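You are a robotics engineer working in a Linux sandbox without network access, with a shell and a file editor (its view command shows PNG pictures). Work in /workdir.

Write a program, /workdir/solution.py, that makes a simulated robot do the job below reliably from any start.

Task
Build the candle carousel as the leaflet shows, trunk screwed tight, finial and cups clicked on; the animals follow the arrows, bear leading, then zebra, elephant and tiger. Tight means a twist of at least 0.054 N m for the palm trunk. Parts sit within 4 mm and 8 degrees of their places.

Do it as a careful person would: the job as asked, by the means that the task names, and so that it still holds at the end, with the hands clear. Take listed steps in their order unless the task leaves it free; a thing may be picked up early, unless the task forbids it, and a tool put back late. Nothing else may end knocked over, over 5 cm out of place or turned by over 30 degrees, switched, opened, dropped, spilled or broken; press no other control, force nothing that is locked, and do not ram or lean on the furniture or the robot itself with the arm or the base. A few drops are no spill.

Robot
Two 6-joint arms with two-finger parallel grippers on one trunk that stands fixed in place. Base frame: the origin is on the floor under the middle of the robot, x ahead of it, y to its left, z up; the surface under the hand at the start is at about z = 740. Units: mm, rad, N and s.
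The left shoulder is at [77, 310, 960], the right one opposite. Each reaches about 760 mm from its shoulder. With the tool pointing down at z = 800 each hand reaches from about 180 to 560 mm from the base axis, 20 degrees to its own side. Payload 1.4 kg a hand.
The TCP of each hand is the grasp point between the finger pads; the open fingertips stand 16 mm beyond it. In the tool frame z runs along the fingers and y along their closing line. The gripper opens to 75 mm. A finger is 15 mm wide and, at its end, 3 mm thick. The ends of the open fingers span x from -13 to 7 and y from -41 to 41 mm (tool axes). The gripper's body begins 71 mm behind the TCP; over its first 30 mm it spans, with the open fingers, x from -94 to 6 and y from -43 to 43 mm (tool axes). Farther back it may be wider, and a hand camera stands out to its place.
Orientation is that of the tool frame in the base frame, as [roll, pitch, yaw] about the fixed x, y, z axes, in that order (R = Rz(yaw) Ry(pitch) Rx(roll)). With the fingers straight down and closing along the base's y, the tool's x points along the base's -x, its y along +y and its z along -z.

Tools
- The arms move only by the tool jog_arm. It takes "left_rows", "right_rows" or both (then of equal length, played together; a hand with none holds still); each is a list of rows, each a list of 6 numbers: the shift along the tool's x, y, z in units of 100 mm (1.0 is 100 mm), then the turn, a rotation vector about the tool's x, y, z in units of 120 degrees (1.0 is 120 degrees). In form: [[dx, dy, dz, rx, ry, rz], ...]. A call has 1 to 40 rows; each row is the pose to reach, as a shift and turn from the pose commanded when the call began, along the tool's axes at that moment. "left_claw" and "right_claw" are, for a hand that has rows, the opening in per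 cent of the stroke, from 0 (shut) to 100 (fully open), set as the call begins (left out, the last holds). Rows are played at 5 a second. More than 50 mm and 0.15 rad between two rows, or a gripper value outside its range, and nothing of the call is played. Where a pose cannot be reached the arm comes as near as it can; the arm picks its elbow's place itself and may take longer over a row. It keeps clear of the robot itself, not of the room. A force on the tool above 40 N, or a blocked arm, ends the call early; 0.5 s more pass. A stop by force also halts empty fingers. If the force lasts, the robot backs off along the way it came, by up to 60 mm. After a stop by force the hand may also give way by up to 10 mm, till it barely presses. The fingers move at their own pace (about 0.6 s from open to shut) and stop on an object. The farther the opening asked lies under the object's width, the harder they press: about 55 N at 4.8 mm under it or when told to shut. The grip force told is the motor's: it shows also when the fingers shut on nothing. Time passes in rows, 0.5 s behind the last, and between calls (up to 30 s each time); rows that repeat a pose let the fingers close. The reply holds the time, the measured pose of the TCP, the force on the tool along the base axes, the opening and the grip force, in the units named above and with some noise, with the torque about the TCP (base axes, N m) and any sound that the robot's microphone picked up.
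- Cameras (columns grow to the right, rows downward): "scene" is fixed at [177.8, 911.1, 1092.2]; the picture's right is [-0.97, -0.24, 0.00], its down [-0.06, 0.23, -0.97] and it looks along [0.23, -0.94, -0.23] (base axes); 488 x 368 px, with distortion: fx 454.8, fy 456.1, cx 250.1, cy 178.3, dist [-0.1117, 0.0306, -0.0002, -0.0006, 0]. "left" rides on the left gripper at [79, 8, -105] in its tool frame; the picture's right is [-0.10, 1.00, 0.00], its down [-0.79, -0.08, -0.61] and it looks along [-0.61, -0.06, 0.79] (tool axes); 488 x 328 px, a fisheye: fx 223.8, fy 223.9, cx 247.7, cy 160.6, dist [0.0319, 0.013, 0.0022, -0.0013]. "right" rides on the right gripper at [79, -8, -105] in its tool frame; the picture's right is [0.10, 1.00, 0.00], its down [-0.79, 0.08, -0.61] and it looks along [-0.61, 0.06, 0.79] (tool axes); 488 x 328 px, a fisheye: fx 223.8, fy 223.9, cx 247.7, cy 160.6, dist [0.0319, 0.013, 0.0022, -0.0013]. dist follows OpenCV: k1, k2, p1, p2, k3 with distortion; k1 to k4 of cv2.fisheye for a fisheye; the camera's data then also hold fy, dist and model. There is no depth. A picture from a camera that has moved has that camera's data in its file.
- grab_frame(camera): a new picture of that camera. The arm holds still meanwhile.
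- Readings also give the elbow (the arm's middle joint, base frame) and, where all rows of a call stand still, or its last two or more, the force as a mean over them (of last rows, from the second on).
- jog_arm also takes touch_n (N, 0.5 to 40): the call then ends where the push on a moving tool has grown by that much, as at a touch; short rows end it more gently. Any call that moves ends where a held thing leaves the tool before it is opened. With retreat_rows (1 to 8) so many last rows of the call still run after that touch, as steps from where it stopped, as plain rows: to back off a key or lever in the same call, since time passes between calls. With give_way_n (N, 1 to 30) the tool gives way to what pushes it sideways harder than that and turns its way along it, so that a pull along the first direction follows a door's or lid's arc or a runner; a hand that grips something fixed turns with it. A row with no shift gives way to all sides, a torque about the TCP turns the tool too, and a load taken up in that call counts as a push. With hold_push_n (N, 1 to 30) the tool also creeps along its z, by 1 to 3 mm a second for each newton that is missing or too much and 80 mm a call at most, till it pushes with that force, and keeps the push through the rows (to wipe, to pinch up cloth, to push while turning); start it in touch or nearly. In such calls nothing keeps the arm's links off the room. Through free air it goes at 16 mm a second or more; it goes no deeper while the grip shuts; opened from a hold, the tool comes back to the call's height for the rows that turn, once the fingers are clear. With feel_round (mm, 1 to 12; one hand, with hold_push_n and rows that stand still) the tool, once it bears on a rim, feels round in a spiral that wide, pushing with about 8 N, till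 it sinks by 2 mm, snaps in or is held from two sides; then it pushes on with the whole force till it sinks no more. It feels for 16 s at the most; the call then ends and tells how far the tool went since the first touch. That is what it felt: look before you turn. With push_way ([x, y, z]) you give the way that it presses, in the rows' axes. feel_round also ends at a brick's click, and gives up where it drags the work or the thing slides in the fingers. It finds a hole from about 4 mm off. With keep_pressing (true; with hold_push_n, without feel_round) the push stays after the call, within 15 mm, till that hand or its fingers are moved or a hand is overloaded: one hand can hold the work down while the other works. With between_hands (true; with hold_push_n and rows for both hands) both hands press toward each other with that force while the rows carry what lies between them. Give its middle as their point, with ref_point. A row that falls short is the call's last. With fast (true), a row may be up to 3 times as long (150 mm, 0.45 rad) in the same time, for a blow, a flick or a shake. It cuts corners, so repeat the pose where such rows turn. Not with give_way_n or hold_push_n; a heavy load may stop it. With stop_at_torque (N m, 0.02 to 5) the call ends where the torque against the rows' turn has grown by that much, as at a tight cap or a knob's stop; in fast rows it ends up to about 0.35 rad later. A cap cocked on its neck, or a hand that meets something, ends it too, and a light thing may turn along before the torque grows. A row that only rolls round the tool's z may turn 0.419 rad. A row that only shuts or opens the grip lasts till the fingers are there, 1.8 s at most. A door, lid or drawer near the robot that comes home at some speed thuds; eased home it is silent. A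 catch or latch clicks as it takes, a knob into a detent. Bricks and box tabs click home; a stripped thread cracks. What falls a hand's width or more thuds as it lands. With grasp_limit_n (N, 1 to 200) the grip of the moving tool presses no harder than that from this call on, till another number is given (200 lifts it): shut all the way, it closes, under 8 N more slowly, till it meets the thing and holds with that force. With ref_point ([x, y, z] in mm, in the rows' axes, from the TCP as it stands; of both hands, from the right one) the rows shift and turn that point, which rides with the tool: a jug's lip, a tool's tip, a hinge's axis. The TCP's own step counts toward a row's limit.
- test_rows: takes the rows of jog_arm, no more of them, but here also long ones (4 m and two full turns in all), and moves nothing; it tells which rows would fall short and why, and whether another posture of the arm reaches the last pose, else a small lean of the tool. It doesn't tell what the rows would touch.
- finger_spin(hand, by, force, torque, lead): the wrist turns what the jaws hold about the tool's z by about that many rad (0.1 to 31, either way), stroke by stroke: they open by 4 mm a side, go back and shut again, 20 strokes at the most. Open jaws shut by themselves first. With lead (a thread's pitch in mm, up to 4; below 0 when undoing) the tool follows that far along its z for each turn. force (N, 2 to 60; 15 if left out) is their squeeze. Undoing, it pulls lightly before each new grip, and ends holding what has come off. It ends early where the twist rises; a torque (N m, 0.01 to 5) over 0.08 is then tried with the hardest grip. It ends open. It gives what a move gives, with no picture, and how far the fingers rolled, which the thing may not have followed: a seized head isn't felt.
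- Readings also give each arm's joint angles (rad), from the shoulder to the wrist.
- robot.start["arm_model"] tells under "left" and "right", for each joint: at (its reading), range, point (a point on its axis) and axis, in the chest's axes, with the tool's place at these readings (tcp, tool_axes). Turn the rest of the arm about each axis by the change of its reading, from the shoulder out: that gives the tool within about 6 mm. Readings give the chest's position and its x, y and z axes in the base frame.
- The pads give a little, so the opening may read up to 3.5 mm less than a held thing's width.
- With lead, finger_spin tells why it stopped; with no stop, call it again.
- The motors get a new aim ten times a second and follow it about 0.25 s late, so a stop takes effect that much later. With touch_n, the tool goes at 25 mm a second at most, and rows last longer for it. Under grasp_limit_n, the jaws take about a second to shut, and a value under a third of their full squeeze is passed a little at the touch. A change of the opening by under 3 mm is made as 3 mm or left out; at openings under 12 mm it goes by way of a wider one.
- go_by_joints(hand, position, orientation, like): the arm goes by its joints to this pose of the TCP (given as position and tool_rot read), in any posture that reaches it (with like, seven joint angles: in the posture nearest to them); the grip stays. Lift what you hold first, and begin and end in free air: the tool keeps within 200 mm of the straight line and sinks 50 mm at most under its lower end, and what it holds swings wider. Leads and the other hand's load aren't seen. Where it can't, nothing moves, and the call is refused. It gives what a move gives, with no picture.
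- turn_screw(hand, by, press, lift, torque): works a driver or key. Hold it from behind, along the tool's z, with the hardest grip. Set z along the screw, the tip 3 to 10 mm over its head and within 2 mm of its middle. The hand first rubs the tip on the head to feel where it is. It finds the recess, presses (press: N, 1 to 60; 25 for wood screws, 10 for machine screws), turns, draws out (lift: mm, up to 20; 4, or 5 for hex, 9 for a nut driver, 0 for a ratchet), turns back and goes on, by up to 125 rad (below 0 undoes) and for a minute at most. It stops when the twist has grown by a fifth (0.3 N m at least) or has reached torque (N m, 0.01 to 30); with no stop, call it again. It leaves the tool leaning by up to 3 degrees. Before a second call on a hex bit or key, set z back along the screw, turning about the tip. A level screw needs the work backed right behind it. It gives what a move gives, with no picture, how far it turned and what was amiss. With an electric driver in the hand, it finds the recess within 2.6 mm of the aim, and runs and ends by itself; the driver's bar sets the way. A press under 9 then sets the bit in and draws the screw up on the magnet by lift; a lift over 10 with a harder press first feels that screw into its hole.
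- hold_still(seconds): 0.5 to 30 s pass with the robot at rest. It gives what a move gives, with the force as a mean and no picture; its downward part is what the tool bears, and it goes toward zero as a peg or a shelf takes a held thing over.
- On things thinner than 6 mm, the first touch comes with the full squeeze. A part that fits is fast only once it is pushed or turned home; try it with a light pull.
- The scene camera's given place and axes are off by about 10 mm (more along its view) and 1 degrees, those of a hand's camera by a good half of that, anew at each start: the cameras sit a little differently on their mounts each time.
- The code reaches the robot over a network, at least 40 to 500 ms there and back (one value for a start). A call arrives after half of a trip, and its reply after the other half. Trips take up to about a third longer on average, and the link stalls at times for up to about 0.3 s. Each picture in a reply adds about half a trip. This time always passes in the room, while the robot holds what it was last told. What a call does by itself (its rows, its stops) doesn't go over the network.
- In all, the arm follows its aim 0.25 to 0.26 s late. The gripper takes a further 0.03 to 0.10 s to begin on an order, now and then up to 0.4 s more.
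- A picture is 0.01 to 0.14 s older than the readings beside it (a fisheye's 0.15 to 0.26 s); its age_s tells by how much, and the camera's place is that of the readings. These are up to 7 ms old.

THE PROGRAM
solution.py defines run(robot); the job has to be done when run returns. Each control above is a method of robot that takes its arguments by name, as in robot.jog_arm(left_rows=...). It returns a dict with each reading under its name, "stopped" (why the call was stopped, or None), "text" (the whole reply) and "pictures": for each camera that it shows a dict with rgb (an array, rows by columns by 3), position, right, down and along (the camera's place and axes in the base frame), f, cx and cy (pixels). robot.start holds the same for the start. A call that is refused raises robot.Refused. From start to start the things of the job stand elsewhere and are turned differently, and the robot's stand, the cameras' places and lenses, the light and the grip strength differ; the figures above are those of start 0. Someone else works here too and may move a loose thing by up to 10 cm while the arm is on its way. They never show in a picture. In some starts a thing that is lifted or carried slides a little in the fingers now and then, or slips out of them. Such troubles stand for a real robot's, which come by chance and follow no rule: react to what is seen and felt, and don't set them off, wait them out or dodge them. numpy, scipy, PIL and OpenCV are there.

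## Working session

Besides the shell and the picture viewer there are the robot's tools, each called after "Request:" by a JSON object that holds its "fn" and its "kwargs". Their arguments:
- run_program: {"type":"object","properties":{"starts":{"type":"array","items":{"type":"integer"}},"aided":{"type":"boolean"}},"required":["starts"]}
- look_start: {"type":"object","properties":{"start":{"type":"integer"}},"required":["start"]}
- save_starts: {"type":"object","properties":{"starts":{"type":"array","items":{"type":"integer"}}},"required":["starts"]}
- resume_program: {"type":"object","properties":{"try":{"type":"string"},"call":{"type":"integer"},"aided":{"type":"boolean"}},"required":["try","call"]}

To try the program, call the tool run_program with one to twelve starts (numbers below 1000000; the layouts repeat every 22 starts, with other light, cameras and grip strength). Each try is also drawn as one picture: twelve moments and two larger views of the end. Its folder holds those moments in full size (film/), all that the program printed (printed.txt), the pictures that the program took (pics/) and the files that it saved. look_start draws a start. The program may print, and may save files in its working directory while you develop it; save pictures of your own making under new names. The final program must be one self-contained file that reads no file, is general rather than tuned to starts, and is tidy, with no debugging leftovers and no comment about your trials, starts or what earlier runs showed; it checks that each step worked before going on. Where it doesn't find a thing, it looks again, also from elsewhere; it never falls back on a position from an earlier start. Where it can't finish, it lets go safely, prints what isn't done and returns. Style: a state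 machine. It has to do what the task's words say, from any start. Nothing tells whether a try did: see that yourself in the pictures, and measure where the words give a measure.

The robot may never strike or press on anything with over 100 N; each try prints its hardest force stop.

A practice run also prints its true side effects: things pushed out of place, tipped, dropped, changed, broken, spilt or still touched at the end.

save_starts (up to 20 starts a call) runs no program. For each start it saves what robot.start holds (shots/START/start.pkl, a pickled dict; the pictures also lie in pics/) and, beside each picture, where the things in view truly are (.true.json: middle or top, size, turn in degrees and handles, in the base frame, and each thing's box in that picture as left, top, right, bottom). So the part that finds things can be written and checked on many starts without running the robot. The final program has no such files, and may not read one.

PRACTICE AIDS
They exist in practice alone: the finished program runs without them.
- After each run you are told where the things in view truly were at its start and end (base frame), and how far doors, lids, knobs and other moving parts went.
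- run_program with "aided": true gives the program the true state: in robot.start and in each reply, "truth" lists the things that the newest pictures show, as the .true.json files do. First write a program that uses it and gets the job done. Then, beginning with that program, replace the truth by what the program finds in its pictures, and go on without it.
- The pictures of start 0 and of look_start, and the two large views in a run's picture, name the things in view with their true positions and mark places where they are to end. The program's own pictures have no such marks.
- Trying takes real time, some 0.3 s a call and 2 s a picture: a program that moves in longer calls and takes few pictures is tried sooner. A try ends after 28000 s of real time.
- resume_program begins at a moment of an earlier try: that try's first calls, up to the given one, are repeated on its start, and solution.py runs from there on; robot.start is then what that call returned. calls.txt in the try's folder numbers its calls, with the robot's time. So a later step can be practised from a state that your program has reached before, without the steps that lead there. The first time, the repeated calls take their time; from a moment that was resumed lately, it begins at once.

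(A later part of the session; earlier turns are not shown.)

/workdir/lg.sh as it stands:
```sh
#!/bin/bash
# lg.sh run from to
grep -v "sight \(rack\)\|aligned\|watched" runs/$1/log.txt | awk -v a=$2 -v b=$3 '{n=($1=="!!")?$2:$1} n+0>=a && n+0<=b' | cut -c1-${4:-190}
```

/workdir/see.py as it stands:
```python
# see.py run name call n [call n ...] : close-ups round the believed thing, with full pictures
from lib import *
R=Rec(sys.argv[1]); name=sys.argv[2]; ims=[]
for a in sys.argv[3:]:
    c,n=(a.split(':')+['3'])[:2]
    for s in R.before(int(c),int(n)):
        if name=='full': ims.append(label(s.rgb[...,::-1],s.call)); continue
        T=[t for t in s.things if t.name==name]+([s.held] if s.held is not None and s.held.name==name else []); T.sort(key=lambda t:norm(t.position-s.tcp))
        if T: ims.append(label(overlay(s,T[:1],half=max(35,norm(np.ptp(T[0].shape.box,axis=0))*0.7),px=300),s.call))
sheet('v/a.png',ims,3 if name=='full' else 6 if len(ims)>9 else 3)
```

```bash
cd /workdir; cat src/e_fit.py src/e_paint.py
```

```text
# -------------------------------------------- fitting shapes to the pictures

TONES = np.array([[0.35, 0.45, 0.2], [1.3, -1.3, 0], [0.0, 1.0, -1.0]], np.float32)   # lightness and two hues
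SAMPLE = 0.5                                                                          # pixels
SWELL = 0.4                                                                           # pixels
SPREAD = np.random.default_rng(0).normal(size=(1200, 6))


def sample(image, pixels):
    pixels = pixels.astype(np.float32)
    flat = cv2.remap(image, pixels[..., 0].reshape(len(pixels), -1), pixels[..., 1].reshape(len(pixels), -1),
                     cv2.INTER_LINEAR, borderMode=cv2.BORDER_REPLICATE)
    return flat.reshape(pixels.shape[:-1] + image.shape[2:])


def in_view(shot, points):
    """Which points lie inside the picture and are not behind the hand."""
    pixels = np.round(shot.pixels(points)).astype(int)
    inside = ((pixels > 2) & (pixels < shot.lens.size - 3)).all(-1)
    pixels = np.clip(pixels, 0, shot.lens.size - 1)
    in_hand = (points - shot.tcp) @ shot.tool
    before_fingers = (norm(in_hand) < 70) & ((np.abs(in_hand[..., 1]) < shot.width / 2 + 1.5) | (in_hand[..., 0] > FINGER_FRONT))
    return inside & (~shot.covered[pixels[..., 1], pixels[..., 0]] | before_fingers)


def unhidden(place, points, things):
    """Which points none of the things hides from a camera's place."""
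    seen, ways = np.ones(len(points), bool), unit(place - points)
    for thing in things:
        offsets = thing.middle() - points
        aside = offsets - ways * np.clip((offsets * ways).sum(1), 0, SIGHT_STEPS[-1])[:, None]
        rows = np.flatnonzero(seen & (norm(aside) < norm(np.ptp(thing.shape.box, axis=0)) / 2))
        if len(rows):
            seen[rows] = ~thing.hides(points[rows], ways[rows])
    return seen


def visible_edges(shot, thing, others):
    """The middles and runs of the bits of a thing's edges that a picture shows, and for its outline the way outward."""
    edges = thing.shape.edges
    to_camera = (shot.place - thing.position) @ thing.axes - edges[:, 0]
    facing = np.einsum("nki,ni->nk", edges[:, 2:], to_camera) > 0
    rim = facing[:, 0] != facing[:, 1]
    edges, rim = (rows[rim | (facing[:, 0] & thing.shape.sharp)] for rows in (edges, rim))
    points = thing.point(edges[:, 0])
    keep = in_view(shot, points)
    stride = keep.sum() // 260 + 1
    edges, points, rim = edges[keep][::stride] @ thing.axes.T, points[keep][::stride], rim[keep][::stride]
    outward = unit(edges[:, 2] + edges[:, 3])
    keep = unhidden(shot.place, points + 0.3 * outward, [thing] + others)
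    return points[keep], stride * edges[keep, 1], (outward * rim[:, None])[keep]


class Trace:
    """How sharply a picture changes on short lines across the edges that a thing would show there."""

    def __init__(self, shot, points, runs, outward, pivot, reach):
        sight = points.mean(0) - shot.place
        self.wobble = linalg.block_diag(shot.doubt + (0.2 + 0.002 * norm(sight)) ** 2 * np.eye(3) + 0.012 ** 2 * np.outer(sight, sight),
                                        SWELL ** 2)
        self.scale = shot.lens.focal[0] / norm(sight)  # DBG
        pixels = shot.pixels(points)
        run = shot.pixels(points + runs / 2) - shot.pixels(points - runs / 2)
        along = unit(run)
        self.across = along[:, ::-1] * [1, -1]
        self.weights = np.minimum(norm(run), 3.0) / 3
        shifts = np.stack([((shot.pixels(points + 0.1 * e) - pixels) * self.across).sum(1) for e in np.eye(3)], 1) * 10
        self.slopes = np.c_[shifts, np.cross(points - pivot, shifts), np.sign((shifts * outward).sum(1))]
        self.offsets = np.arange(-reach, reach + SAMPLE / 2, SAMPLE)
        lines = pixels[:, None] + self.across[:, None] * self.offsets[:, None]
        colour = sum(sample(shot.rgb, lines + k * along[:, None]).astype(np.float32) for k in (-1, 0, 1)) / 3
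        change = norm(ndimage.gaussian_filter1d(np.log(colour + 25) @ TONES.T, 1.3, axis=1, order=1)) / SAMPLE
        self.strength = change / (change + 0.07)
        self.strength[sample(shot.covered.view(np.uint8), lines) > shot.covered.view(np.uint8)[
            tuple(np.round(pixels[:, ::-1]).astype(int).T)][:, None]] = 0.2
        middle = self.strength[:, 1:-1]
        rise, fall = middle - self.strength[:, :-2], middle - self.strength[:, 2:]
        clarity = ((rise > 0) & (fall >= 0)) * np.clip(middle - 0.15, 0, 0.45) / 0.45
        peaks = np.arange(len(middle))[:, None], np.argsort(-clarity, axis=1)[:, :int(reach / 3) + 2]
        self.clarity, rise, fall = clarity[peaks], rise[peaks], fall[peaks]
        self.places = self.offsets[peaks[1] + 1] + SAMPLE / 2 * np.clip((rise - fall) / np.maximum(rise + fall, 1e-6), -1, 1)

    def scores(self, steps, blur):
        """How well the edges would lie after each of some small moves."""
        table = ndimage.gaussian_filter1d(self.strength, blur / SAMPLE, axis=1)
        table -= ndimage.gaussian_filter1d(self.strength, (2 * blur + 1.5) / SAMPLE, axis=1)
        rows = np.arange(len(table))[::2]
        index = (steps @ self.slopes[rows, :6].T / SAMPLE).astype(np.float32) + np.float32(len(self.offsets) / 2)
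        return table.take(index.clip(0, len(self.offsets) - 1).astype(np.int32) + rows * len(self.offsets)) @ self.weights[rows]

    def nearest(self, step, width):
        """For each line the offset of the edge nearest to where a move puts it, and how clear that edge is."""
        merit = self.clarity * np.exp(-0.5 * ((self.places - (self.slopes @ step)[:, None]) / width) ** 2)
        best = np.arange(len(merit)), merit.argmax(1)
        return self.places[best], merit[best]

    def equations(self, step, width):
        """Normal equations for the move, from the edges nearest to where a move puts them."""
        offsets, merit = self.nearest(step, width)
        weighted = self.slopes.T * merit * self.weights / 0.6 ** 2
        return weighted @ self.slopes, weighted @ offsets


def refine(traces, step, stiffness, total):
    """Pulls a move onto the edges; gives merit, move and stiffness.

    Each picture may sit a little off, and may show the outline a little swollen or shrunk.
    """
    free, moves = [0, 1, 2, 6], np.zeros((len(traces), 7))
    moves[:, :6] = step
    for width in (1.5, 1.0, 0.8):
        normals, targets = map(np.array, zip(*(t.equations(move, width) for t, move in zip(traces, moves))))
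        give = np.linalg.inv(normals[:, free][..., free] + np.linalg.inv([t.wobble for t in traces]))
        ease = normals[:, :6, free] @ give
        normal = (normals[:, :6, :6] - ease @ normals[:, free, :6]).sum(0) + stiffness
        step = np.linalg.solve(normal, (targets[:, :6] - np.matvec(ease, targets[:, free])).sum(0) - stiffness @ total)
        moves[:] = np.r_[step, 0]
        moves[:, free] += np.matvec(give, targets[:, free] - normals[:, free, :6] @ step)
    refine.fat = np.mean([m[6] / t.scale for m, t in zip(moves, traces)])  # DBG
    return sum(t.nearest(move, 0.8)[1] @ t.weights for t, move in zip(traces, moves)), step, normal


def doubt(shift, turn_z=0.0, rise=None, tilt=0.0):
    """A covariance of a pose: shifts in mm, turns in rad."""
    return np.diag([shift, shift, shift if rise is None else rise, tilt, tilt, turn_z]) ** 2 + 1e-10 * np.eye(6)


def fit(thing, shots, prior, others=(), pivot=None):
    """The pose near a thing's own that suits the pictures best.

    The result carries its covariance and its match: the share of its edges that the pictures bear out.
    """
    pivot = thing.middle() if pivot is None else pivot
    root, stiffness = np.linalg.cholesky(prior), np.linalg.inv(prior)
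    total, posed = np.zeros(6), thing.moved()
    posed.match, posed.evidence, posed.covariance = 0.0, 0.0, prior
    for search in (1.0, 0.25, 0.0):
        centre = pivot + total[:3]
        traces = []
        for shot in shots:
            points, runs, outward = visible_edges(shot, posed, list(others))
            if len(points) >= 8:
                scale = shot.lens.focal[0] / norm(points - shot.place).min()
                swing = np.sqrt(prior.diagonal()[:3].max() + prior.diagonal()[3:].max() * norm(points - centre).max() ** 2)
                traces.append(Trace(shot, points, runs, outward, centre, np.ceil(4 + min(2.5 * search * swing * scale, 26))))
        if not traces:
            return posed
        starts = [np.zeros(6)]
        if search:
            steps = search * SPREAD[:int(search * len(SPREAD))] @ root.T
            lines = np.vstack([t.slopes[:, :6] for t in traces])
            apart = lines.T @ lines / len(lines)
            scores = sum(t.scores(steps, np.clip(search * np.sqrt(np.trace(apart @ prior)) / 5, 0.4, 1.5)) for t in traces)
            for _ in range(5 if search == 1 else 2):
                starts.append(steps[np.argmax(scores)])
                scores[((steps - starts[-1]) @ apart * (steps - starts[-1])).sum(1) < 1.5] = -np.inf
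        merit, step, normal = max((refine(traces, start, stiffness, total) for start in starts),
                                  key=lambda r: r[0] * (1 - 0.01 * (total + r[1]) @ stiffness @ (total + r[1])))
        total += step
        posed = thing.moved(pivot + total[:3] + turn(total[3:]) @ (thing.position - pivot), turn(total[3:]) @ thing.axes)
        posed.evidence = sum(t.weights.sum() for t in traces)
        posed.match, posed.covariance = merit / posed.evidence, np.linalg.inv(normal)
        posed.fat = refine.fat  # DBG
    return posed


def best_fit(guesses, shots, others=(), pivot=None):
    """Fits poses, each with its doubt; a later one has to suit clearly better to be taken."""
    best = None
    for pose, prior in guesses:
        seen = fit(pose, shots, prior, others, pivot)
        if best is None or seen.match > best.match + 0.05:
            best = seen
    return best

# ------------------------------------------------------------------ colours

HUES = np.array([[1 / 3, 1 / 3, 1 / 3], [0.98, -1.26, 0.23], [0, 1, -1]], np.float32)   # lightness, redness, yellowness

# Ranges of these three, counted from the table's own.
PAINTS = {"table": ((-1.2, 0.5), (-0.06, 0.07), (-0.09, 0.09)),
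          "white": ((0.0, 1.5), (-0.07, 0.04), (-0.1, -0.02)),
          "grey": ((-1.2, 0.45), (-0.09, 0.02), (-0.25, -0.09)),
          "pine": ((-0.5, 0.6), (0.03, 0.12), (0.12, 0.3)),
          "brass": ((-1.7, 1.0), (-0.15, 0.17), (0.33, 1.8)),
          "brown": ((-1.7, 0.0), (0.14, 0.35), (-0.02, 0.44)),
          "orange": ((-1.4, 0.5), (0.33, 0.53), (0.36, 1.5)),
          "red": ((-1.5, 0.3), (0.5, 1.5), (-0.1, 0.5)),
          "green": ((-1.7, 0.2), (-1.2, -0.3), (0.15, 1.0))}
PAINT_NUMBER = {paint: k + 1 for k, paint in enumerate(PAINTS)}


def hues(rgb):
    return np.log(rgb.astype(np.float32) + 8) @ HUES.T


def table_hue(shots):
    """The colour of the table in one camera's pictures: the commonest that is nearly grey."""
    points = np.stack(np.meshgrid(np.arange(300, 640, 8.0), np.arange(-440, 220, 8.0), TABLE), -1).reshape(-1, 3)
    seen = np.vstack([hues(sample(s.rgb, s.pixels(points)))[in_view(s, points) & (unit(s.place - points)[:, 2] > 0.45)]
                      for s in shots])
    hue = np.array([0, -0.2, 0.11])
    for width in (0.2, 0.12, 0.07, 0.05):
        hue = np.median(seen[norm((seen - hue)[:, 1:]) < width], 0)
    return hue


def paint_numbers(shot):
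    """For each pixel the number of its paint, or 0."""
    if shot.paints is None:
        colours = hues(cv2.GaussianBlur(shot.rgb.astype(np.float32), (0, 0), 0.8)) - shot.calibration.table_hue.astype(np.float32)
        shot.paints = np.zeros(shot.rgb.shape[:2], np.uint8)
        for paint, ranges in PAINTS.items():
            shot.paints[cv2.inRange(colours, *np.transpose(ranges)) > 0] = PAINT_NUMBER[paint]
        shot.paints[shot.paints == PAINT_NUMBER["table"]] = 0
        smooth = ndimage.gaussian_gradient_magnitude(colours[..., 0], 1.0) < 0.022
        patches, count = ndimage.label(ndimage.binary_opening(smooth & (cv2.inRange(colours, *np.transpose(PAINTS["table"])) > 0),
                                                              iterations=2))
        plain = np.bincount(patches.ravel(), norm(colours[..., 1:]).ravel() < 0.035)
        is_table = (plain > 400) & (plain > 0.25 * np.bincount(patches.ravel())) & (np.arange(count + 1) > 0)
        grown = ndimage.binary_dilation(is_table[patches], iterations=4, mask=norm(colours[..., 1:]) < 0.04)
        shot.paints[grown] = PAINT_NUMBER["table"]
    return shot.paints


def votes(shots, points, numbers=paint_numbers):
    """For each paint the share of the pictures that show it at some points; near and steep views count more."""
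    flat = points.reshape(-1, 3).astype(np.float32)
    tally = np.zeros((len(PAINTS) + 1, len(flat)), np.float32)
    for shot in shots:
        sight = flat - shot.place.astype(np.float32)
        weights = (200 * sight[:, 2] / norm(sight) ** 2) ** 2
        rows = np.flatnonzero((weights > 0.03) & (sight[:, 2] < -30))
        pixels = np.round(shot.lens.pixels(sight[rows] @ shot.axes.astype(np.float32))).astype(int)
        inside = ((pixels >= 0) & (pixels < shot.lens.size)).all(1)
        rows, (u, v) = rows[inside], pixels[inside].T
        tally[numbers(shot)[v, u], rows] += weights[rows] * ~shot.covered[v, u]
    return dict(zip(PAINTS, (tally[1:] / (tally.sum(0) + 0.05)).reshape(-1, *points.shape[:-1])))
```

```bash
cd /workdir; python3 see.py 056_start117 bear 376:5 1030:4
```

```text
(no output)
```

View /workdir/v/a.png

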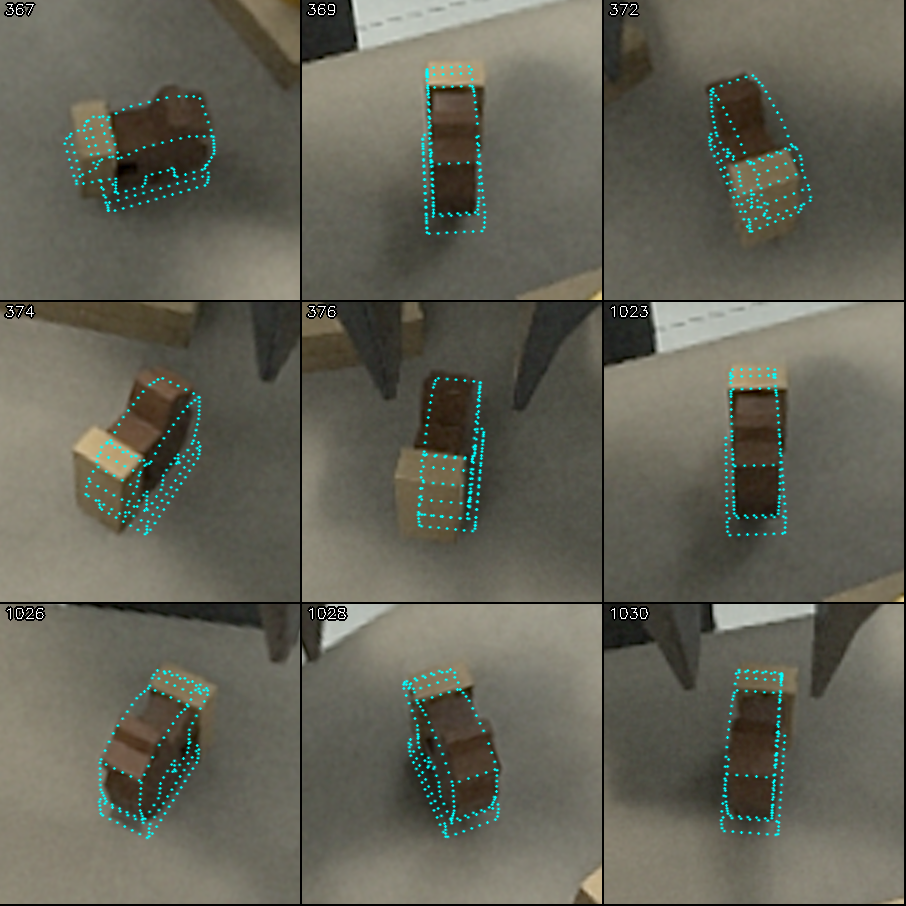

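```bash
cd /workdir; cat src/h_plan.py
```

```text
# ------------------------------------------------- planning grips and moves

SPINS = rot_z(np.radians(np.arange(0, 360, 10)))
PAD_POINTS = np.array([(0, 0, 3), (0, 0, 7), (1.5, 0, 11)])   # where the pads may meet a part, in the tool's axes
PICK_SLACK, DROP_SLACK = 14.0, 8.0   # how much wider than a part the fingers stand, mm
LIFTS = (0, 25)                      # the heights over a loose part at which the hand needs room, mm
EXTRA_MOVE = 6.0                     # the cost of setting a part down on the way
AWKWARD = 8.0                        # a part that costs more to pick is first brought nearer
TRAIL = 153.0                        # the towed base swivels about a point this far behind the cup, mm

# The leaflet's steps, and how many parts each takes.
STEPS = {"collar": 1, "turntable": 1, **dict.fromkeys(ANIMALS, 1), "trunk": 1, "crown": 1, "fan": 1, "finial": 1,
         "cup": 4, "candle": 4}

# Where a part is gripped: heights over its underside, and its width there.
GRIPS = {"collar": ((9, 12), 20), "turntable": ((25,), 20), "trunk": ((60, 50, 38), 17.5), "crown": ((16.5, 19), 16),
         "fan": ((21, 24), 22), "finial": ((15.5,), 20.5), "cup": ((23, 26), 17.5), "candle": ((43, 31), 13),
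         **{name: ((24,), 13) for name in ANIMALS}}

# A fallen animal is stood up by its ends, a cup also by its dish: the height, the middle and the width of that grip.
END_GRIPS = {"bear": (24, 3.0, 38.5), "zebra": (6, 0.0, 30.0), "elephant": (20, 2.5, 39.5), "tiger": (26, 1.7, 41.0),
             "cup": (13, 0.0, 28.0)}

# The thing that takes a part, how high over its underside, how far the part goes down from its first touch,
# and how much of that it may slide by itself.
FITS = {"collar": ("base", BASE_TOP, 42, 30), "turntable": ("base", 34, 26, 12),
        **{name: ("turntable", POCKET_FLOOR, 7, 0) for name in ANIMALS},
        "trunk": ("turntable", 34, 9, 4), "crown": ("trunk", 70, 60, 45), "fan": ("trunk", 92, 38, 24),
        "finial": ("fan", 29, 9, 1), "cup": ("base", BASE_TOP, 9, 2), "candle": ("cup", 14, 16, 5)}


class Seat:
    """The place of a part on the thing that takes it."""

    def __init__(self, name, host, offset=(0, 0, 0), yaw=0.0):
        self.name, self.host, self.yaw, self.cost = name, host, yaw, 0.0
        _, height, self.depth, self.slide = FITS[name]
        self.position = height * UP + offset
        self.lifts = self.slide, self.depth + 14

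    def thing(self, host=None):
        host = host or self.host
        return Thing(self.name, host.point(self.position), rot_z(host.yaw() + self.yaw))


def pocket(name, turntable, angle):
    """An animal's seat; it faces anticlockwise, as the arrows do."""
    return Seat(name, turntable, POCKET_RADIUS * heading(angle), angle + np.pi / 2)


def free_seats(room, name):
    """The seats that the next part of some name may take."""
    hosts = [thing for thing in room.carousel() if thing.name == FITS[name][0]]
    if name == "turntable":
        return [Seat(name, base, yaw=bearing(base.position - SHOULDER["right"]) + np.pi / 4 - base.yaw()) for base in hosts]
    if name in ANIMALS:
        placed = [thing for thing in room.carousel() if thing.name in ANIMALS]
        angles = [bearing(other.seat.position) + (ANIMALS.index(other.name) - ANIMALS.index(name)) * np.pi / 2 for other in placed]
        return [pocket(name, hosts[0], angle) for angle in angles[:1] or QUARTERS]
    offsets = STUD_RADIUS * heading(QUARTERS + np.pi / 4) if name == "cup" else np.zeros((1, 3))
    seats = [Seat(name, host, offset) for host in hosts for offset in offsets]
    return [seat for seat in seats
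            if all(norm(seat.thing().position - other.position) > 20 for other in room.named(name) if other.seat)]


@cache
def fine_skin(name):
    return np.vstack([solid.skin(2.5) for solid in SHAPES[name].solids])


def pinched(points):
    """The places along the closing line of those of some points, in the tool's axes, that lie between the fingers."""
    x, y, z = points.T
    return y[(z < 16) & (x < FINGER_FRONT) & (x > np.interp(-z, -FINGER[:, 0], FINGER[:, 1]))]


class Holds:
    """Ways to hold a part: its places and axes in the tool's axes, its width, and how poor each way is."""

    def __init__(self, name, positions, axes, widths, costs, spins=SPINS, spare=1.0):
        self.name, self.positions, self.axes, self.widths, self.costs = name, positions, axes, widths, costs
        self.spins, self.spare = spins[:1] if name in ANIMALS else spins, spare

    @classmethod
    @cache
    def of(cls, name, fallen=False):
        """The usual holds, square to the part."""
        heights, width = GRIPS[name]
        grips = [(height * UP, spin, width, 0.8 * k) for k, height in enumerate(heights)
                 for spin in ((0, np.pi) if name in ANIMALS else (0,))]
        if fallen:
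            height, middle, length = END_GRIPS[name]
            grips += [(np.array([middle, 0, height]), spin, length, 0.0) for spin in (-np.pi / 2, np.pi / 2)]
        rows = [(pad - point @ tool_axes(spin, pitch), tool_axes(spin, pitch).T, width,
                 cost + (pad[2] / 8) ** 2 + 0.8 * (pitch - 0.2) ** 2)
                for point, spin, width, cost in grips for pitch in np.radians(np.arange(-175, 181, 5)) for pad in PAD_POINTS]
        holds = cls(name, *map(np.array, zip(*rows)))
        balls = np.array([hand_balls("right", width + 5) for width in holds.widths])
        gaps = SHAPES[name].distance(((balls[..., :3] - holds.positions[:, None]) @ holds.axes - UP).reshape(-1, 3))
        spans = np.array([np.ptp(pinched(position + fine_skin(name) @ axes.T)) for position, axes in zip(holds.positions, holds.axes)])
        return holds.only((gaps.reshape(len(rows), -1) > balls[..., 3] * 1.2).all(1) & (spans < holds.widths + 4))

    @classmethod
    def at(cls, part):
        """The usual holds for a part as it rests."""
        return cls.of(part.name, part.name in END_GRIPS and part.axes[2, 2] < 0.7)

    @classmethod
    def stretched(cls, room, part, skip=()):
        """The best holds by the fingers' very ends, askew or from end to end if need be, for a part that is hard to reach."""
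        (height, *_), width = GRIPS[part.name]
        leans = slice(7, 68, 3) if part.position[0] > 300 else slice(-45, 31, 5)
        yaw, lean, roll = np.radians(np.mgrid[-90:91:6, leans, -48:49:8].reshape(3, -1))
        tools = tool_axes(yaw, lean) @ rot_z(roll)
        closing, middle = np.abs(tools[:, :, 1] @ part.axes), part.shape.box.mean(0)
        if part.name in ANIMALS:
            grips = [([x, 0, height + 3], np.arccos(closing[:, 1]) / 0.35, abs(x) / 9) for x in (-9, 0, 9)]
            grips += [([middle[0], 0, height + 2], np.arccos(closing[:, 0]) / 0.2, 0.0)]
        elif abs(part.axes[2, 2]) < 0.7 and part.shape.height < 35:
            grips = [(middle, np.abs(tools[:, 2, 1]) / 0.4, 0.0)]
        else:
            grips = [([0, 0, height + 3], np.arcsin(closing[:, 2]) / 0.6, 0.0)]
        rows = []
        for point, askew, cost in grips:
            for pad in np.vstack([PAD_POINTS[1:], PAD_POINTS[-1] + [[0, -4, 0], [0, 4, 0]]]):
                reached = np.any([arm.solve(part.point(point) - tools @ pad, tools)[1] for arm in room.arms], 0)
                for row in np.flatnonzero(reached & (askew < 1)):
                    axes = tools[row].T @ part.axes
                    between = pinched(pad * [1, 0, 1] + (fine_skin(part.name) - point) @ axes.T)
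                    rows.append((pad - axes @ point - [0, (between.min() + between.max()) / 2, 0], axes,
                                 max(width, 3 * np.ceil(np.ptp(between) / 3)),
                                 cost + (pad[2] / 8) ** 2 + abs(pad[1]) + 8 * askew[row] ** 2 + 0.3 * max(np.ptp(between) - width, 0)))
        if not rows:
            raise Trouble(f"the {part.name} is out of reach")
        holds = cls(part.name, *map(np.array, zip(*rows)), SPINS[:1])
        costs = np.full(len(rows), np.inf)
        for chunk in np.array_split(np.argsort(holds.costs), len(rows) // 1000 + 1):
            if np.isfinite(costs).sum() < 100:
                costs[chunk] = holds.only(chunk).rate(room, part, PICK_SLACK, LIFTS, skip).min(0)
        return holds.only(np.argsort(costs)[:30], SPINS)

    def only(self, rows, spins=None):
        return Holds(self.name, self.positions[rows], self.axes[rows], self.widths[rows], self.costs[rows],
                     self.spins if spins is None else spins)

    @classmethod
    def single(cls, held, spins=SPINS, leans=(0.0,)):
        """One settled hold; the part may get to its place with some leans about the fingers' closing line."""
        ones = np.ones(len(leans))
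        return cls(held.name, np.outer(ones, held.position), rot_y(np.array(leans)) @ held.axes, held.width * ones,
                   80 * np.abs(leans), spins, spare=0.0)

    def thing(self, row):
        held = Thing(self.name, self.positions[row], self.axes[row])
        held.width = self.widths[row]
        return held

    def options(self, room, arm, thing, slack, lifts, skip=(), push=0.0):
        """For each hold and each turn about the part's axis: the cost, place and axes of the hand."""
        tools = (thing.axes @ self.spins)[None] @ self.axes.mT[:, None]
        places = thing.position - np.matvec(tools, self.positions[:, None])
        costs = np.where((tools[..., 2, 2] < 0.1) & (tools[..., 2, 0] < 0.75) & (np.abs(tools[..., 2, 1]) < 0.6),
                         10 * tools[..., 2, 1] ** 2 + self.costs[:, None] / 2, np.inf)
        for width in np.unique(self.widths):
            for lift in lifts:
                left = np.isfinite(costs) & (self.widths == width)[:, None]
                costs[left] += room.rate(arm, places[left] + lift * UP, tools[left], width + slack, skip,
                                         push * (lift == lifts[0]), self.spare) / len(lifts)
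        return costs, places, tools

    def rate(self, room, thing, slack, lifts, skip=(), push=0.0):
        """For each arm and hold the cost of having the part at a place, and at heights over it."""
        return np.array([self.options(room, arm, thing, slack, lifts, skip, push)[0].min(1) for arm in room.arms])


def rests_for(room, part, attitudes=None):
    """Poses in which a part can be set down on the table; unless attitudes are given, upright or on the way there."""
    tilts = [tilt for tilt in FALLEN.get(part.name, []) if tilt < 180 and part.axes[2, 2] < 0.9]
    attitudes = attitudes or list(rot_x(np.radians([0] + tilts)))
    return [resting(part.name, spot, rot_z(yaw) @ axes) for spot in room.free_spots(part) for axes in attitudes
            for yaw in (np.arange(7) * 2 * np.pi / 7 if part.name in ANIMALS or axes[2, 2] < 0.9 else [0.0])]


def shunning(holds, shunned):
    """Extra costs for the holds that resemble those that have failed."""
    costs = np.zeros((len(SIDES), len(holds.axes)))
    for side, held in shunned:
        costs[SIDES.index(side)] += 3 * np.exp(-(norm(turn_between(holds.axes, held.axes[None])) / 0.25) ** 2)
    return costs


def plan_transfer(room, part, seats, shunned):
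    """The first move of the best way to bring a part to one of some seats, over rests on the table if need be.

    Gives the part, the arm, the hold and where the part is to go.
    """
    holds = Holds.at(part)
    start = holds.rate(room, part, PICK_SLACK, LIFTS) + shunning(holds, shunned)
    if start.min() > AWKWARD and (part not in room.fetched or np.isinf(start.min())):
        return plan_fetch(room, part, shunned)
    stops, by_ends = list(seats), np.where(holds.widths > GRIPS[part.name][1], np.inf, 0)
    costs = [holds.rate(room, seat.thing(), DROP_SLACK, seat.lifts, [part]) + seat.cost + by_ends for seat in seats]
    onward = np.min(costs, 0)
    if (start + onward).min() > start.min() + onward.min() + EXTRA_MOVE:
        rests = rests_for(room, part)
        at_rest = np.array([holds.rate(room, rest, PICK_SLACK, LIFTS, [part]) for rest in rests])
        for _ in range(2):
            to_go = (at_rest + onward).min((1, 2)) + EXTRA_MOVE
            onward = np.minimum(onward, (at_rest + to_go[:, None, None]).min(0))
        stops += rests
        costs += list(at_rest + to_go[:, None, None])
    total = start + np.array(costs)
    stop, side, row = np.unravel_index(total.argmin(), total.shape)
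    trace("plan", part.name, part.position, total.min(), "start", start[side, row], SIDES[side], yp(holds.axes[row].T), holds.positions[row], "->", stops[stop].thing().position if stop < len(seats) else ("rest", stops[stop].position))
    if not np.isfinite(total.min()):
        raise Trouble(f"no hand can bring the {part.name} to its place")
    return part, room.arms[side], holds.thing(row), stops[stop]


def plan_fetch(room, part, shunned, waiting=()):
    """The move that brings a part, as it rests, to a handy spot; or the same for a loose part that is in its way."""
    holds = Holds.stretched(room, part)
    start = holds.rate(room, part, PICK_SLACK, LIFTS) + shunning(holds, shunned)
    if not np.isfinite(start.min()):
        return plan_fetch(room, in_the_way(room, part, waiting), shunned, (*waiting, part))
    rests = rests_for(room, part, [part.axes if abs(part.axes[2, 2]) < 0.9 else np.diag(np.sign([1, *part.axes[[2, 2], 2]]))])
    total = np.array([start + holds.rate(room, rest, DROP_SLACK, np.add(LIFTS, 1), [part]) for rest in rests])
    for stop in np.argsort(total.min((1, 2)))[:8]:
        total[stop] += Holds.at(part).rate(room, rests[stop], PICK_SLACK, LIFTS, [part]).min() - 100
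    stop, side, row = np.unravel_index(total.argmin(), total.shape)
    trace("fetch", part.name, part.position, total.min() + 100, "start", start[side, row], SIDES[side], "width", holds.widths[row], "hold", holds.costs[row], "->", rests[stop].position)
    if not np.isfinite(total.min()):
        raise Trouble(f"no hand can bring the {part.name} nearer")
    return part, room.arms[side], holds.thing(row), rests[stop]


def in_the_way(room, part, waiting):
    """A loose part that keeps the hands from another; tall ones are moved only if nothing else helps."""
    loose = [thing for thing in room.things if thing.name in STEPS and not thing.seat and thing not in (part, *waiting)]
    for movable in ([thing for thing in loose if thing.shape.height < 50], loose):
        holds = Holds.stretched(room, part, movable)
        if np.isfinite(holds.rate(room, part, PICK_SLACK, LIFTS, movable).min()):
            near = [thing for thing in movable if norm(thing.position - part.position) < 260]
            return max(near, key=lambda thing: holds.only([0]).rate(room, part, PICK_SLACK, LIFTS, set(movable) - {thing}).min())
    raise Trouble(f"no hand can get at the {part.name}")


def stranded(room):
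    """A loose part that the carousel will make hard to get at by the time that its turn comes, or None."""
    base, later = room.named("base")[0], Room(room.arms)
    later.clutter, built = room.clutter, []
    for name, height, names in (("turntable", 34, (*ANIMALS, "trunk")), ("trunk", 68, ("crown",)), ("crown", 138, ("fan",)),
                                ("fan", 160, ("finial",)), ("finial", 189, ("cup", "candle"))):
        built.append(Thing(name, base.position + height * UP, shape=MANNED_TURNTABLE if name == "turntable" else None))
        later.things = built + [thing for thing in room.things if thing.name not in [other.name for other in built]]
        for part in room.things:
            if part.name in names and not part.seat and part not in room.fetched:
                if Holds.at(part).rate(later, part, PICK_SLACK, LIFTS).min() > AWKWARD - 3:
                    before, after = (Holds.stretched(r, part).rate(r, part, PICK_SLACK, LIFTS).min() for r in (room, later))
                    if before + 1 < after:
                        return part
    return None


def price_pockets(room, seats):
    """Charges each of the bear's seats with the trouble that the animals behind it will then give."""
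    for k, name in enumerate(ANIMALS[1:], 1):
        for animal in room.named(name):
            holds = Holds.of(name)
            start = holds.rate(room, animal, PICK_SLACK, LIFTS)
            for seat in seats:
                behind = pocket(name, seat.host, bearing(seat.position) - k * np.pi / 2)
                seat.cost += min((start + holds.rate(room, behind.thing(), DROP_SLACK, behind.lifts)).min(), EXTRA_MOVE + 4)


def plan_grip(room, part, push, shunned):
    """The arm and the hold that suit best for pushing down on a seated part."""
    holds = Holds.of(part.name)
    costs = holds.rate(room, part, DROP_SLACK, (0, 14), push=push) + shunning(holds, shunned)
    side, row = np.unravel_index(costs.argmin(), costs.shape)
    trace("grip plan", part.name, costs.min(), SIDES[side], yp(holds.axes[row].T), holds.positions[row])
    if not np.isfinite(costs.min()):
        raise Trouble(f"no hand can push on the {part.name}")
    return room.arms[side], holds.thing(row)


def plan_strokes(room, trunk, push):
    """The arm, the hold, the hand's first axes and the angle of the longest clockwise stroke about the trunk."""
    holds = Holds.of("trunk")
    costs, _, tools = map(np.array, zip(*(holds.options(room, arm, trunk, PICK_SLACK, (0,), push=push) for arm in room.arms)))
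    costs[:, np.abs(holds.axes[:, 2, 2]) < 0.75] = np.inf
    for steps in (11, 8, 5):
        along = sum(np.roll(costs, k, 2) for k in range(steps + 1))
        best = side, row, _ = np.unravel_index(along.argmin(), along.shape)
        if np.isfinite(along[best]):
            trace("strokes", SIDES[side], yp(tools[best]), holds.positions[row], steps, along[best] / (steps + 1))
            return room.arms[side], holds.thing(row), tools[best], steps * 2 * np.pi / len(SPINS)
    raise Trouble("no hand has room to turn the trunk")


def plan_tow(room, base):
    """The clicked cup and the free shift by which the base is best drawn into handy range."""
    cups = [cup for cup in room.named("cup") if cup.fast]
    ways, lengths = heading(np.radians(np.arange(160, 270, 10))), np.arange(0, 150, 10.0)
    places = base.position + ways[:, None] * lengths[:, None]
    leeway = room.leeway(places[:, :, None] + 98 * heading(np.arange(36) * np.pi / 18), room.carousel()).min(2)
    free = np.logical_and.accumulate(leeway > np.minimum(leeway[:, :1] - 3, 25), 1)
    askew = np.array([np.arccos(ways @ unit((cup.position - base.position) * [1, 1, 0])) for cup in cups])
    costs = np.where(free, np.maximum(range_of(places) - HANDY_RANGE, 0), np.inf) + lengths * (0.2 + askew[..., None] ** 2)
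    cup, way, length = np.unravel_index(costs.argmin(), costs.shape)
    return cups[cup], ways[way] * lengths[length]


def towed(base, cup, shift):
    """Where the base gets to when a cup on it is drawn along a straight line."""
    lead = bearing(cup.position - base.position)
    askew = wrap(lead - bearing(shift))
    swing = rot_z(2 * np.arctan(np.tan(askew / 2) * np.exp(-norm(shift) / TRAIL)) - askew)
    return base.moved(cup.position + shift + swing @ (base.position - cup.position), swing @ base.axes)
```

```bash
cd /workdir; ./lg.sh 056_start122 268 700 | grep -v "sight \(candle\|cup\|fan\|crown\|trunk\|zebra\|bear\|tiger\|finial\)" | head -60
```

```text
  270 gripped elephant [ 0.5  0.4 -0.3] 11.60 [2.  1.7 2.1] |T [265.0, 202.0, 762.0] 0 [261.9 198.4 761. ] 89/49
  272 in hand 11.60 [1.2 0.8 0.2] [-0.7 -1.2  0.5] 0.75 views 0 total [1.2 0.8 0.2] -1.16
272 t430 cpu64 INSERT elephant
  273 INJECT drop elephant [265.3 200.6 848.8] row 2 20
!! 276 insert: the held thing left the tool (injected)
276 t436 cpu65 RECOVER elephant
!! 277 the elephant has slipped out of the fingers
279 t440 cpu65 SEARCH 
  289 found elephant [268.7 309.2 740.1] [-0. -0.  1.] 0.53 0.71
289 t460 cpu66 PLAN elephant
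  289 plan elephant [268.7 309.2 740.1] 11.31 start 3.73 left 180/20 [ 8.2  0.  29.6] -> ('rest', array([270., -60., 740.]))
289 t460 cpu67 PICK elephant
  300 tumbled elephant 0.42 0.42 [0. 0. 1.] 0.49 0.52
  300 sight elephant [269.  310.1 740.4] moved [0.3 0.9 0.3] [ 0.   0.  -2.5] 0.42 525.30
  306 gripped elephant [-0.2  1.1  0.1] 11.60 [0. 0. 0.] |T [270.0, 312.0, 759.0] 84 [269.  310.1 760.6] -93/20
  308 in hand 11.60 [ 4.4  0.3 -0.8] [-0.  -6.3  0.8] 0.44 views 0 total [ 4.4  0.3 -0.8] -6.30
308 t494 cpu71 SET_DOWN elephant
  315 in hand 11.60 [-1.9  0.1  2.6] [-0.1 -8.7 -0.1] 0.40 views 1 total [2.5 0.4 1.8] -15.00
320 t518 cpu71 PLAN elephant
  320 plan elephant [269.6 -59.7 740. ] 1.15 start 0.31 right 0/0 [ 0.  0. 27.] -> [ 455.1 -179.9  778. ]
322 t524 cpu71 PICK elephant
  329 sight elephant [269.5 -60.5 740.8] moved [-0.1 -0.8  0.8] [-0.  -0.   1.7] 0.52 322.46
!! 329 pick: the elephant is not where it was
329 t533 cpu71 RECOVER elephant
330 t535 cpu71 SEARCH 
339 t551 cpu73 SEARCH 
  414 found elephant [269.2 -58.4 740.3] [-0. -0.  1.] 0.41 0.57
414 t711 cpu83 PLAN elephant
  414 plan elephant [269.2 -58.4 740.3] 1.16 start 0.37 left 0/50 [18.4  0.  18.4] -> [ 455.1 -179.9  778. ]
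414 t711 cpu83 PICK elephant
  425 tumbled elephant 0.40 0.41 [ 0. -0.  1.] 0.43 0.44
  425 sight elephant [268.3 -54.7 740.1] moved [-0.9  3.7 -0.1] [0. 0. 3.] 0.40 521.99
!! 425 pick: the elephant is not where it was
425 t739 cpu87 RECOVER elephant
426 t745 cpu87 SEARCH 
  436 found elephant [270.6 -57.6 739.9] [-0.  0.  1.] 0.42 0.59
436 t763 cpu90 PLAN elephant
  436 plan elephant [270.6 -57.6 739.9] 3.36 start 2.11 left 0/40 [15.4  0.  21.4] -> [ 455.1 -179.9  778. ]
438 t771 cpu90 PICK elephant
  450 tumbled elephant 0.41 0.41 [ 0. -0.  1.] 0.35 0.36
  450 sight elephant [269.1 -55.4 740. ] moved [-1.4  2.2  0.1] [0.  0.  4.5] 0.41 558.53
!! 450 pick: the elephant is not where it was
450 t790 cpu93 RECOVER elephant
451 t795 cpu93 SEARCH 
  461 found elephant [270.9 -58.2 739.7] [-0.  0.  1.] 0.41 0.58
461 t812 cpu95 PLAN elephant
  461 plan elephant [270.9 -58.2 739.7] 4.50 start 3.08 right 0/-10 [-4.2  0.  26.6] -> [ 455.1 -179.9  778. ]
461 t812 cpu95 PICK elephant
  472 tumbled elephant 0.46 0.46 [-0.  0.  1.] 0.52 0.52
  472 sight elephant [270.4 -55.1 739. ] moved [-0.5  3.1 -0.7] [-0.   0.   3.1] 0.46 525.69
  475 gripped elephant [-0.6 -0.3 -0.3] 11.60 [-0.3 -0.2 -0.4] |T [271.0, -58.0, 759.0] 84 [270.4 -55.1 759.2] -76/-10
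  477 in hand 11.60 [-1.1  1.3  2.8] [ -0.1 -11.1  -1.2] 0.53 views 0 total [-1.1  1.3  2.8] -11.08
477 t843 cpu99 INSERT elephant
  487 CALL jog_arm None None ['left hand out of reach, approached as far as the arm can: row 14 (row 14: the arm would meet the other arm; short by 7.0 mm and 0.07 rad)']
  489 CALL jog_arm None None ['left hand out of reach, approached as far as the arm can: row 14 (row 14: the arm would meet the other arm; short by 14.0 mm and 0.14 rad)']
  492 sight turntable [ 469.3 -146.6  774.3] moved [0.4 0.1 0.3] [ 0. -0. -0.] 0.80 672.71
  492 in hand 11.60 [1.7 0.4 1.8] [-0.1  8.1  0.3] 0.54 views 1 total [0.5 1.7 4.6] -3.02
  498 peck elephant -23/-10 [-0.1  0.1 -0. ] [-0.4 -0.9  2. ] to [-1.7  0.  -7.1] [-3.4 -0.6  1.6] |T [460.0, -182.0, 803.0] 84 [ 453.1 -179.6  798.4] IN
500 t888 cpu100 VERIFY elephant
  506 sight turntable [ 469.7 -146.4  774.4] moved [0.3 0.3 0.3] [-0.   0.  -1.7] 0.76 526.42
```

```bash
cd /workdir; python3 see.py 056_start122 elephant 300:5 472:4 506:3
```

```text
(no output)
```

View /workdir/v/a.png

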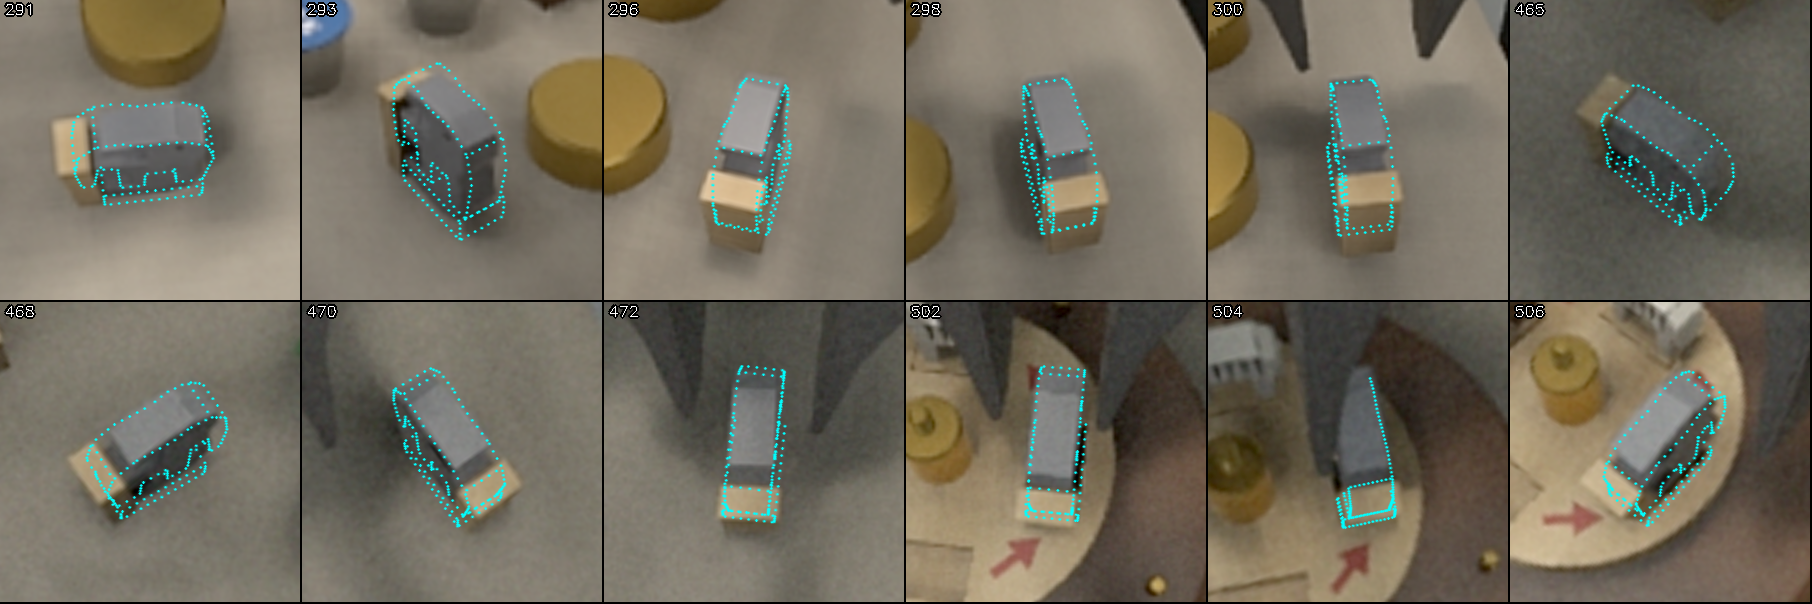

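```bash
cd /workdir; ./lg.sh 056_start113 315 420 | grep -v "sight \(candle\|cup\|fan\|crown\|trunk\|zebra\|bear\|eleph\|finial\)" | head -40; echo; ./lg.sh 056_start114 295 420 | grep -v "sight \(candle\|cup\|fan\|crown\|trunk\|zebra\|bear\|eleph\|finial\)" | head -20; echo; ./lg.sh 056_start115 112 220 | grep -v "sight \(candle\|cup\|fan\|crown\|trunk\|zebra\|bear\|eleph\|finial\|tiger\)" | head -20; grep -h "on seat \(bear\|zebra\|elephant\|tiger\)" runs/05[56]*/log.txt | awk '{for(i=1;i<=NF;i++) if($i=="evidence") print $4, $(i-1)}' | sort -k1,1 -k2,2n | awk '{a[$1]=a[$1]" "$2} END{for(k in a) print k, a[k]}'; grep -h "on seat eleph" runs/056_start122/log.txt;  grep -h "on seat bear" runs/056_start117/log.txt
```

```text
  318 gripped tiger [ 0.9 -0.4 -0.3] 11.30 [-0.   0.5 -0.2] |T [361.0, 29.0, 758.0] 0 [359.7  31.2 758.2] 26/14
  320 in hand 11.30 [-0.1  0.5 -0.8] [-0.3  0.3 -1. ] 0.70 views 0 total [-0.1  0.5 -0.8] 0.31
320 t496 cpu68 INSERT tiger
  321 INJECT drop tiger [432.9 -30.4 817.1] row 3 6
!! 324 insert: the held thing left the tool (injected)
324 t502 cpu68 RECOVER tiger
!! 325 the tiger has slipped out of the fingers
327 t506 cpu68 SEARCH 
  336 found tiger [413.9  -7.2 747.5] [-0.8 -0.6  0.1] 0.57 0.45
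336 t520 cpu70 PLAN tiger
  336 plan tiger [413.9  -7.2 747.5] 11.20 start 2.58 right -90/-35 [-13.4  -1.7  32.3] -> ('rest', array([ 375., -285.,  740.]))
336 t520 cpu72 PICK tiger
  347 sight tiger [414.1  -7.6 748.2] moved [ 0.3 -0.4  0.7] [141.1 111.5   1.2] 0.72 517.97
!! 347 pick: no room for the right hand at the tiger
347 t539 cpu73 RECOVER tiger
348 t541 cpu73 PLAN tiger
!! 348 plan: no hand can get at the tiger
348 t541 cpu74 RECOVER tiger
349 t544 cpu74 PLAN tiger
!! 349 plan: no hand can get at the tiger
349 t544 cpu76 RECOVER tiger
350 t547 cpu76 PLAN tiger
!! 350 plan: no hand can get at the tiger
350 t547 cpu77 RECOVER tiger
351 t549 cpu77 PLAN tiger
!! 351 plan: no hand can get at the tiger
351 t549 cpu78 RECOVER tiger
352 t552 cpu78 PLAN tiger
!! 352 plan: no hand can get at the tiger
352 t552 cpu80 RECOVER tiger
353 t554 cpu80 PLAN tiger
!! 353 plan: no hand can get at the tiger
353 t554 cpu81 RECOVER tiger
354 t557 cpu81 PLAN tiger
!! 354 plan: no hand can get at the tiger
354 t557 cpu82 RECOVER tiger
355 t560 cpu82 PLAN tiger
!! 355 plan: no hand can get at the tiger
355 t560 cpu84 RECOVER tiger
356 t562 cpu84 PLAN tiger

  295 gripped tiger [-0.1 -0.  -1.3] 11.30 [ 0.5 -0.5  0.1] |T [453.0, 182.0, 758.0] 0 [449.4 182.9 758.6] 81/44
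  297 in hand 11.30 [ 0.9  0.1 -1.3] [ 1.1  4.6 -0.4] 0.57 views 0 total [ 0.9  0.1 -1.3] 4.58
297 t484 cpu68 INSERT tiger
  298 INJECT drop tiger [541.7  22.  855.2] row 7 12
  299 CALL jog_arm None thud []
!! 301 insert: the held thing left the tool (injected)
301 t491 cpu68 RECOVER tiger
!! 302 the tiger has slipped out of the fingers
304 t495 cpu68 SEARCH 
314 t514 cpu70 SEARCH 
391 t682 cpu78 SEARCH 

  112 sight turntable [ 634.9 -295.9  739.8] moved [-0.1  0.2 -0.2] [-0. -0.  0.] 0.85 672.13
  115 gripped turntable [-0.4 -0.5 -0.2] 19.20 [-0.4  0.3 -1.1] |T [639.0, -297.0, 762.0] 0 [ 634.9 -295.9  761.3] 1/34
  117 in hand 19.20 [-0.1  0.7 -0.1] [-0.4  0.1 -0. ] 0.85 views 0 total [-0.1  0.7 -0.1] 0.05
117 t212 cpu53 INSERT turntable
  118 INJECT drop turntable [ 597.3 -197.3  832.7] row 5 8
!! 121 insert: the held thing left the tool (injected)
121 t218 cpu53 RECOVER turntable
!! 122 the turntable has slipped out of the fingers
124 t223 cpu53 SEARCH 
133 t234 cpu58 SEARCH 
207 t400 cpu71 SEARCH 
zebra  0.57 0.59 0.62 0.62 0.62 0.63 0.63 0.63 0.63 0.63 0.64 0.65 0.66 0.66 0.66 0.66 0.66 0.67 0.67 0.68 0.69 0.69 0.69 0.69 0.69 0.70 0.70 0.70 0.71 0.71 0.72 0.72 0.72 0.73 0.73 0.73 0.74 0.74 0.75 0.76 0.79 0.79 0.80
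tiger  0.59 0.61 0.62 0.63 0.64 0.65 0.65 0.65 0.65 0.65 0.65 0.66 0.66 0.67 0.67 0.67 0.68 0.68 0.69 0.69 0.69 0.69 0.70 0.70 0.70 0.71 0.71 0.72 0.72 0.72 0.72 0.72 0.73 0.74 0.74 0.74 0.74 0.75 0.76 0.78
elephant  0.52 0.61 0.62 0.63 0.63 0.64 0.64 0.65 0.66 0.66 0.67 0.67 0.67 0.68 0.68 0.68 0.68 0.69 0.69 0.69 0.69 0.70 0.71 0.71 0.72 0.73 0.73 0.73 0.73 0.73 0.73 0.74 0.74 0.75 0.75 0.75 0.76 0.76 0.76 0.76 0.77 0.79
bear  0.46 0.55 0.56 0.58 0.58 0.61 0.63 0.63 0.64 0.64 0.64 0.64 0.64 0.65 0.65 0.65 0.65 0.65 0.65 0.65 0.65 0.65 0.66 0.66 0.66 0.66 0.67 0.67 0.67 0.67 0.68 0.69 0.70 0.70 0.71 0.72 0.72 0.73 0.74 0.74 0.74 0.74
  506 on seat elephant [-1.   0.2  1.2] [0.3 1.3 1.8] 0.61 evidence 241.62
  1379 on seat elephant [ 0.3 -0.7  0. ] [ 0.1 -0.2 -2.6] 0.52 evidence 264.09
  1418 on seat bear [-0.1 -0.1 -1.1] [0.3 0.  0.1] 0.56 evidence 319.77
  2413 on seat bear [ 0.4  0.2 -0.9] [-0.4 -0.   0.2] 0.46 evidence 385.17
```

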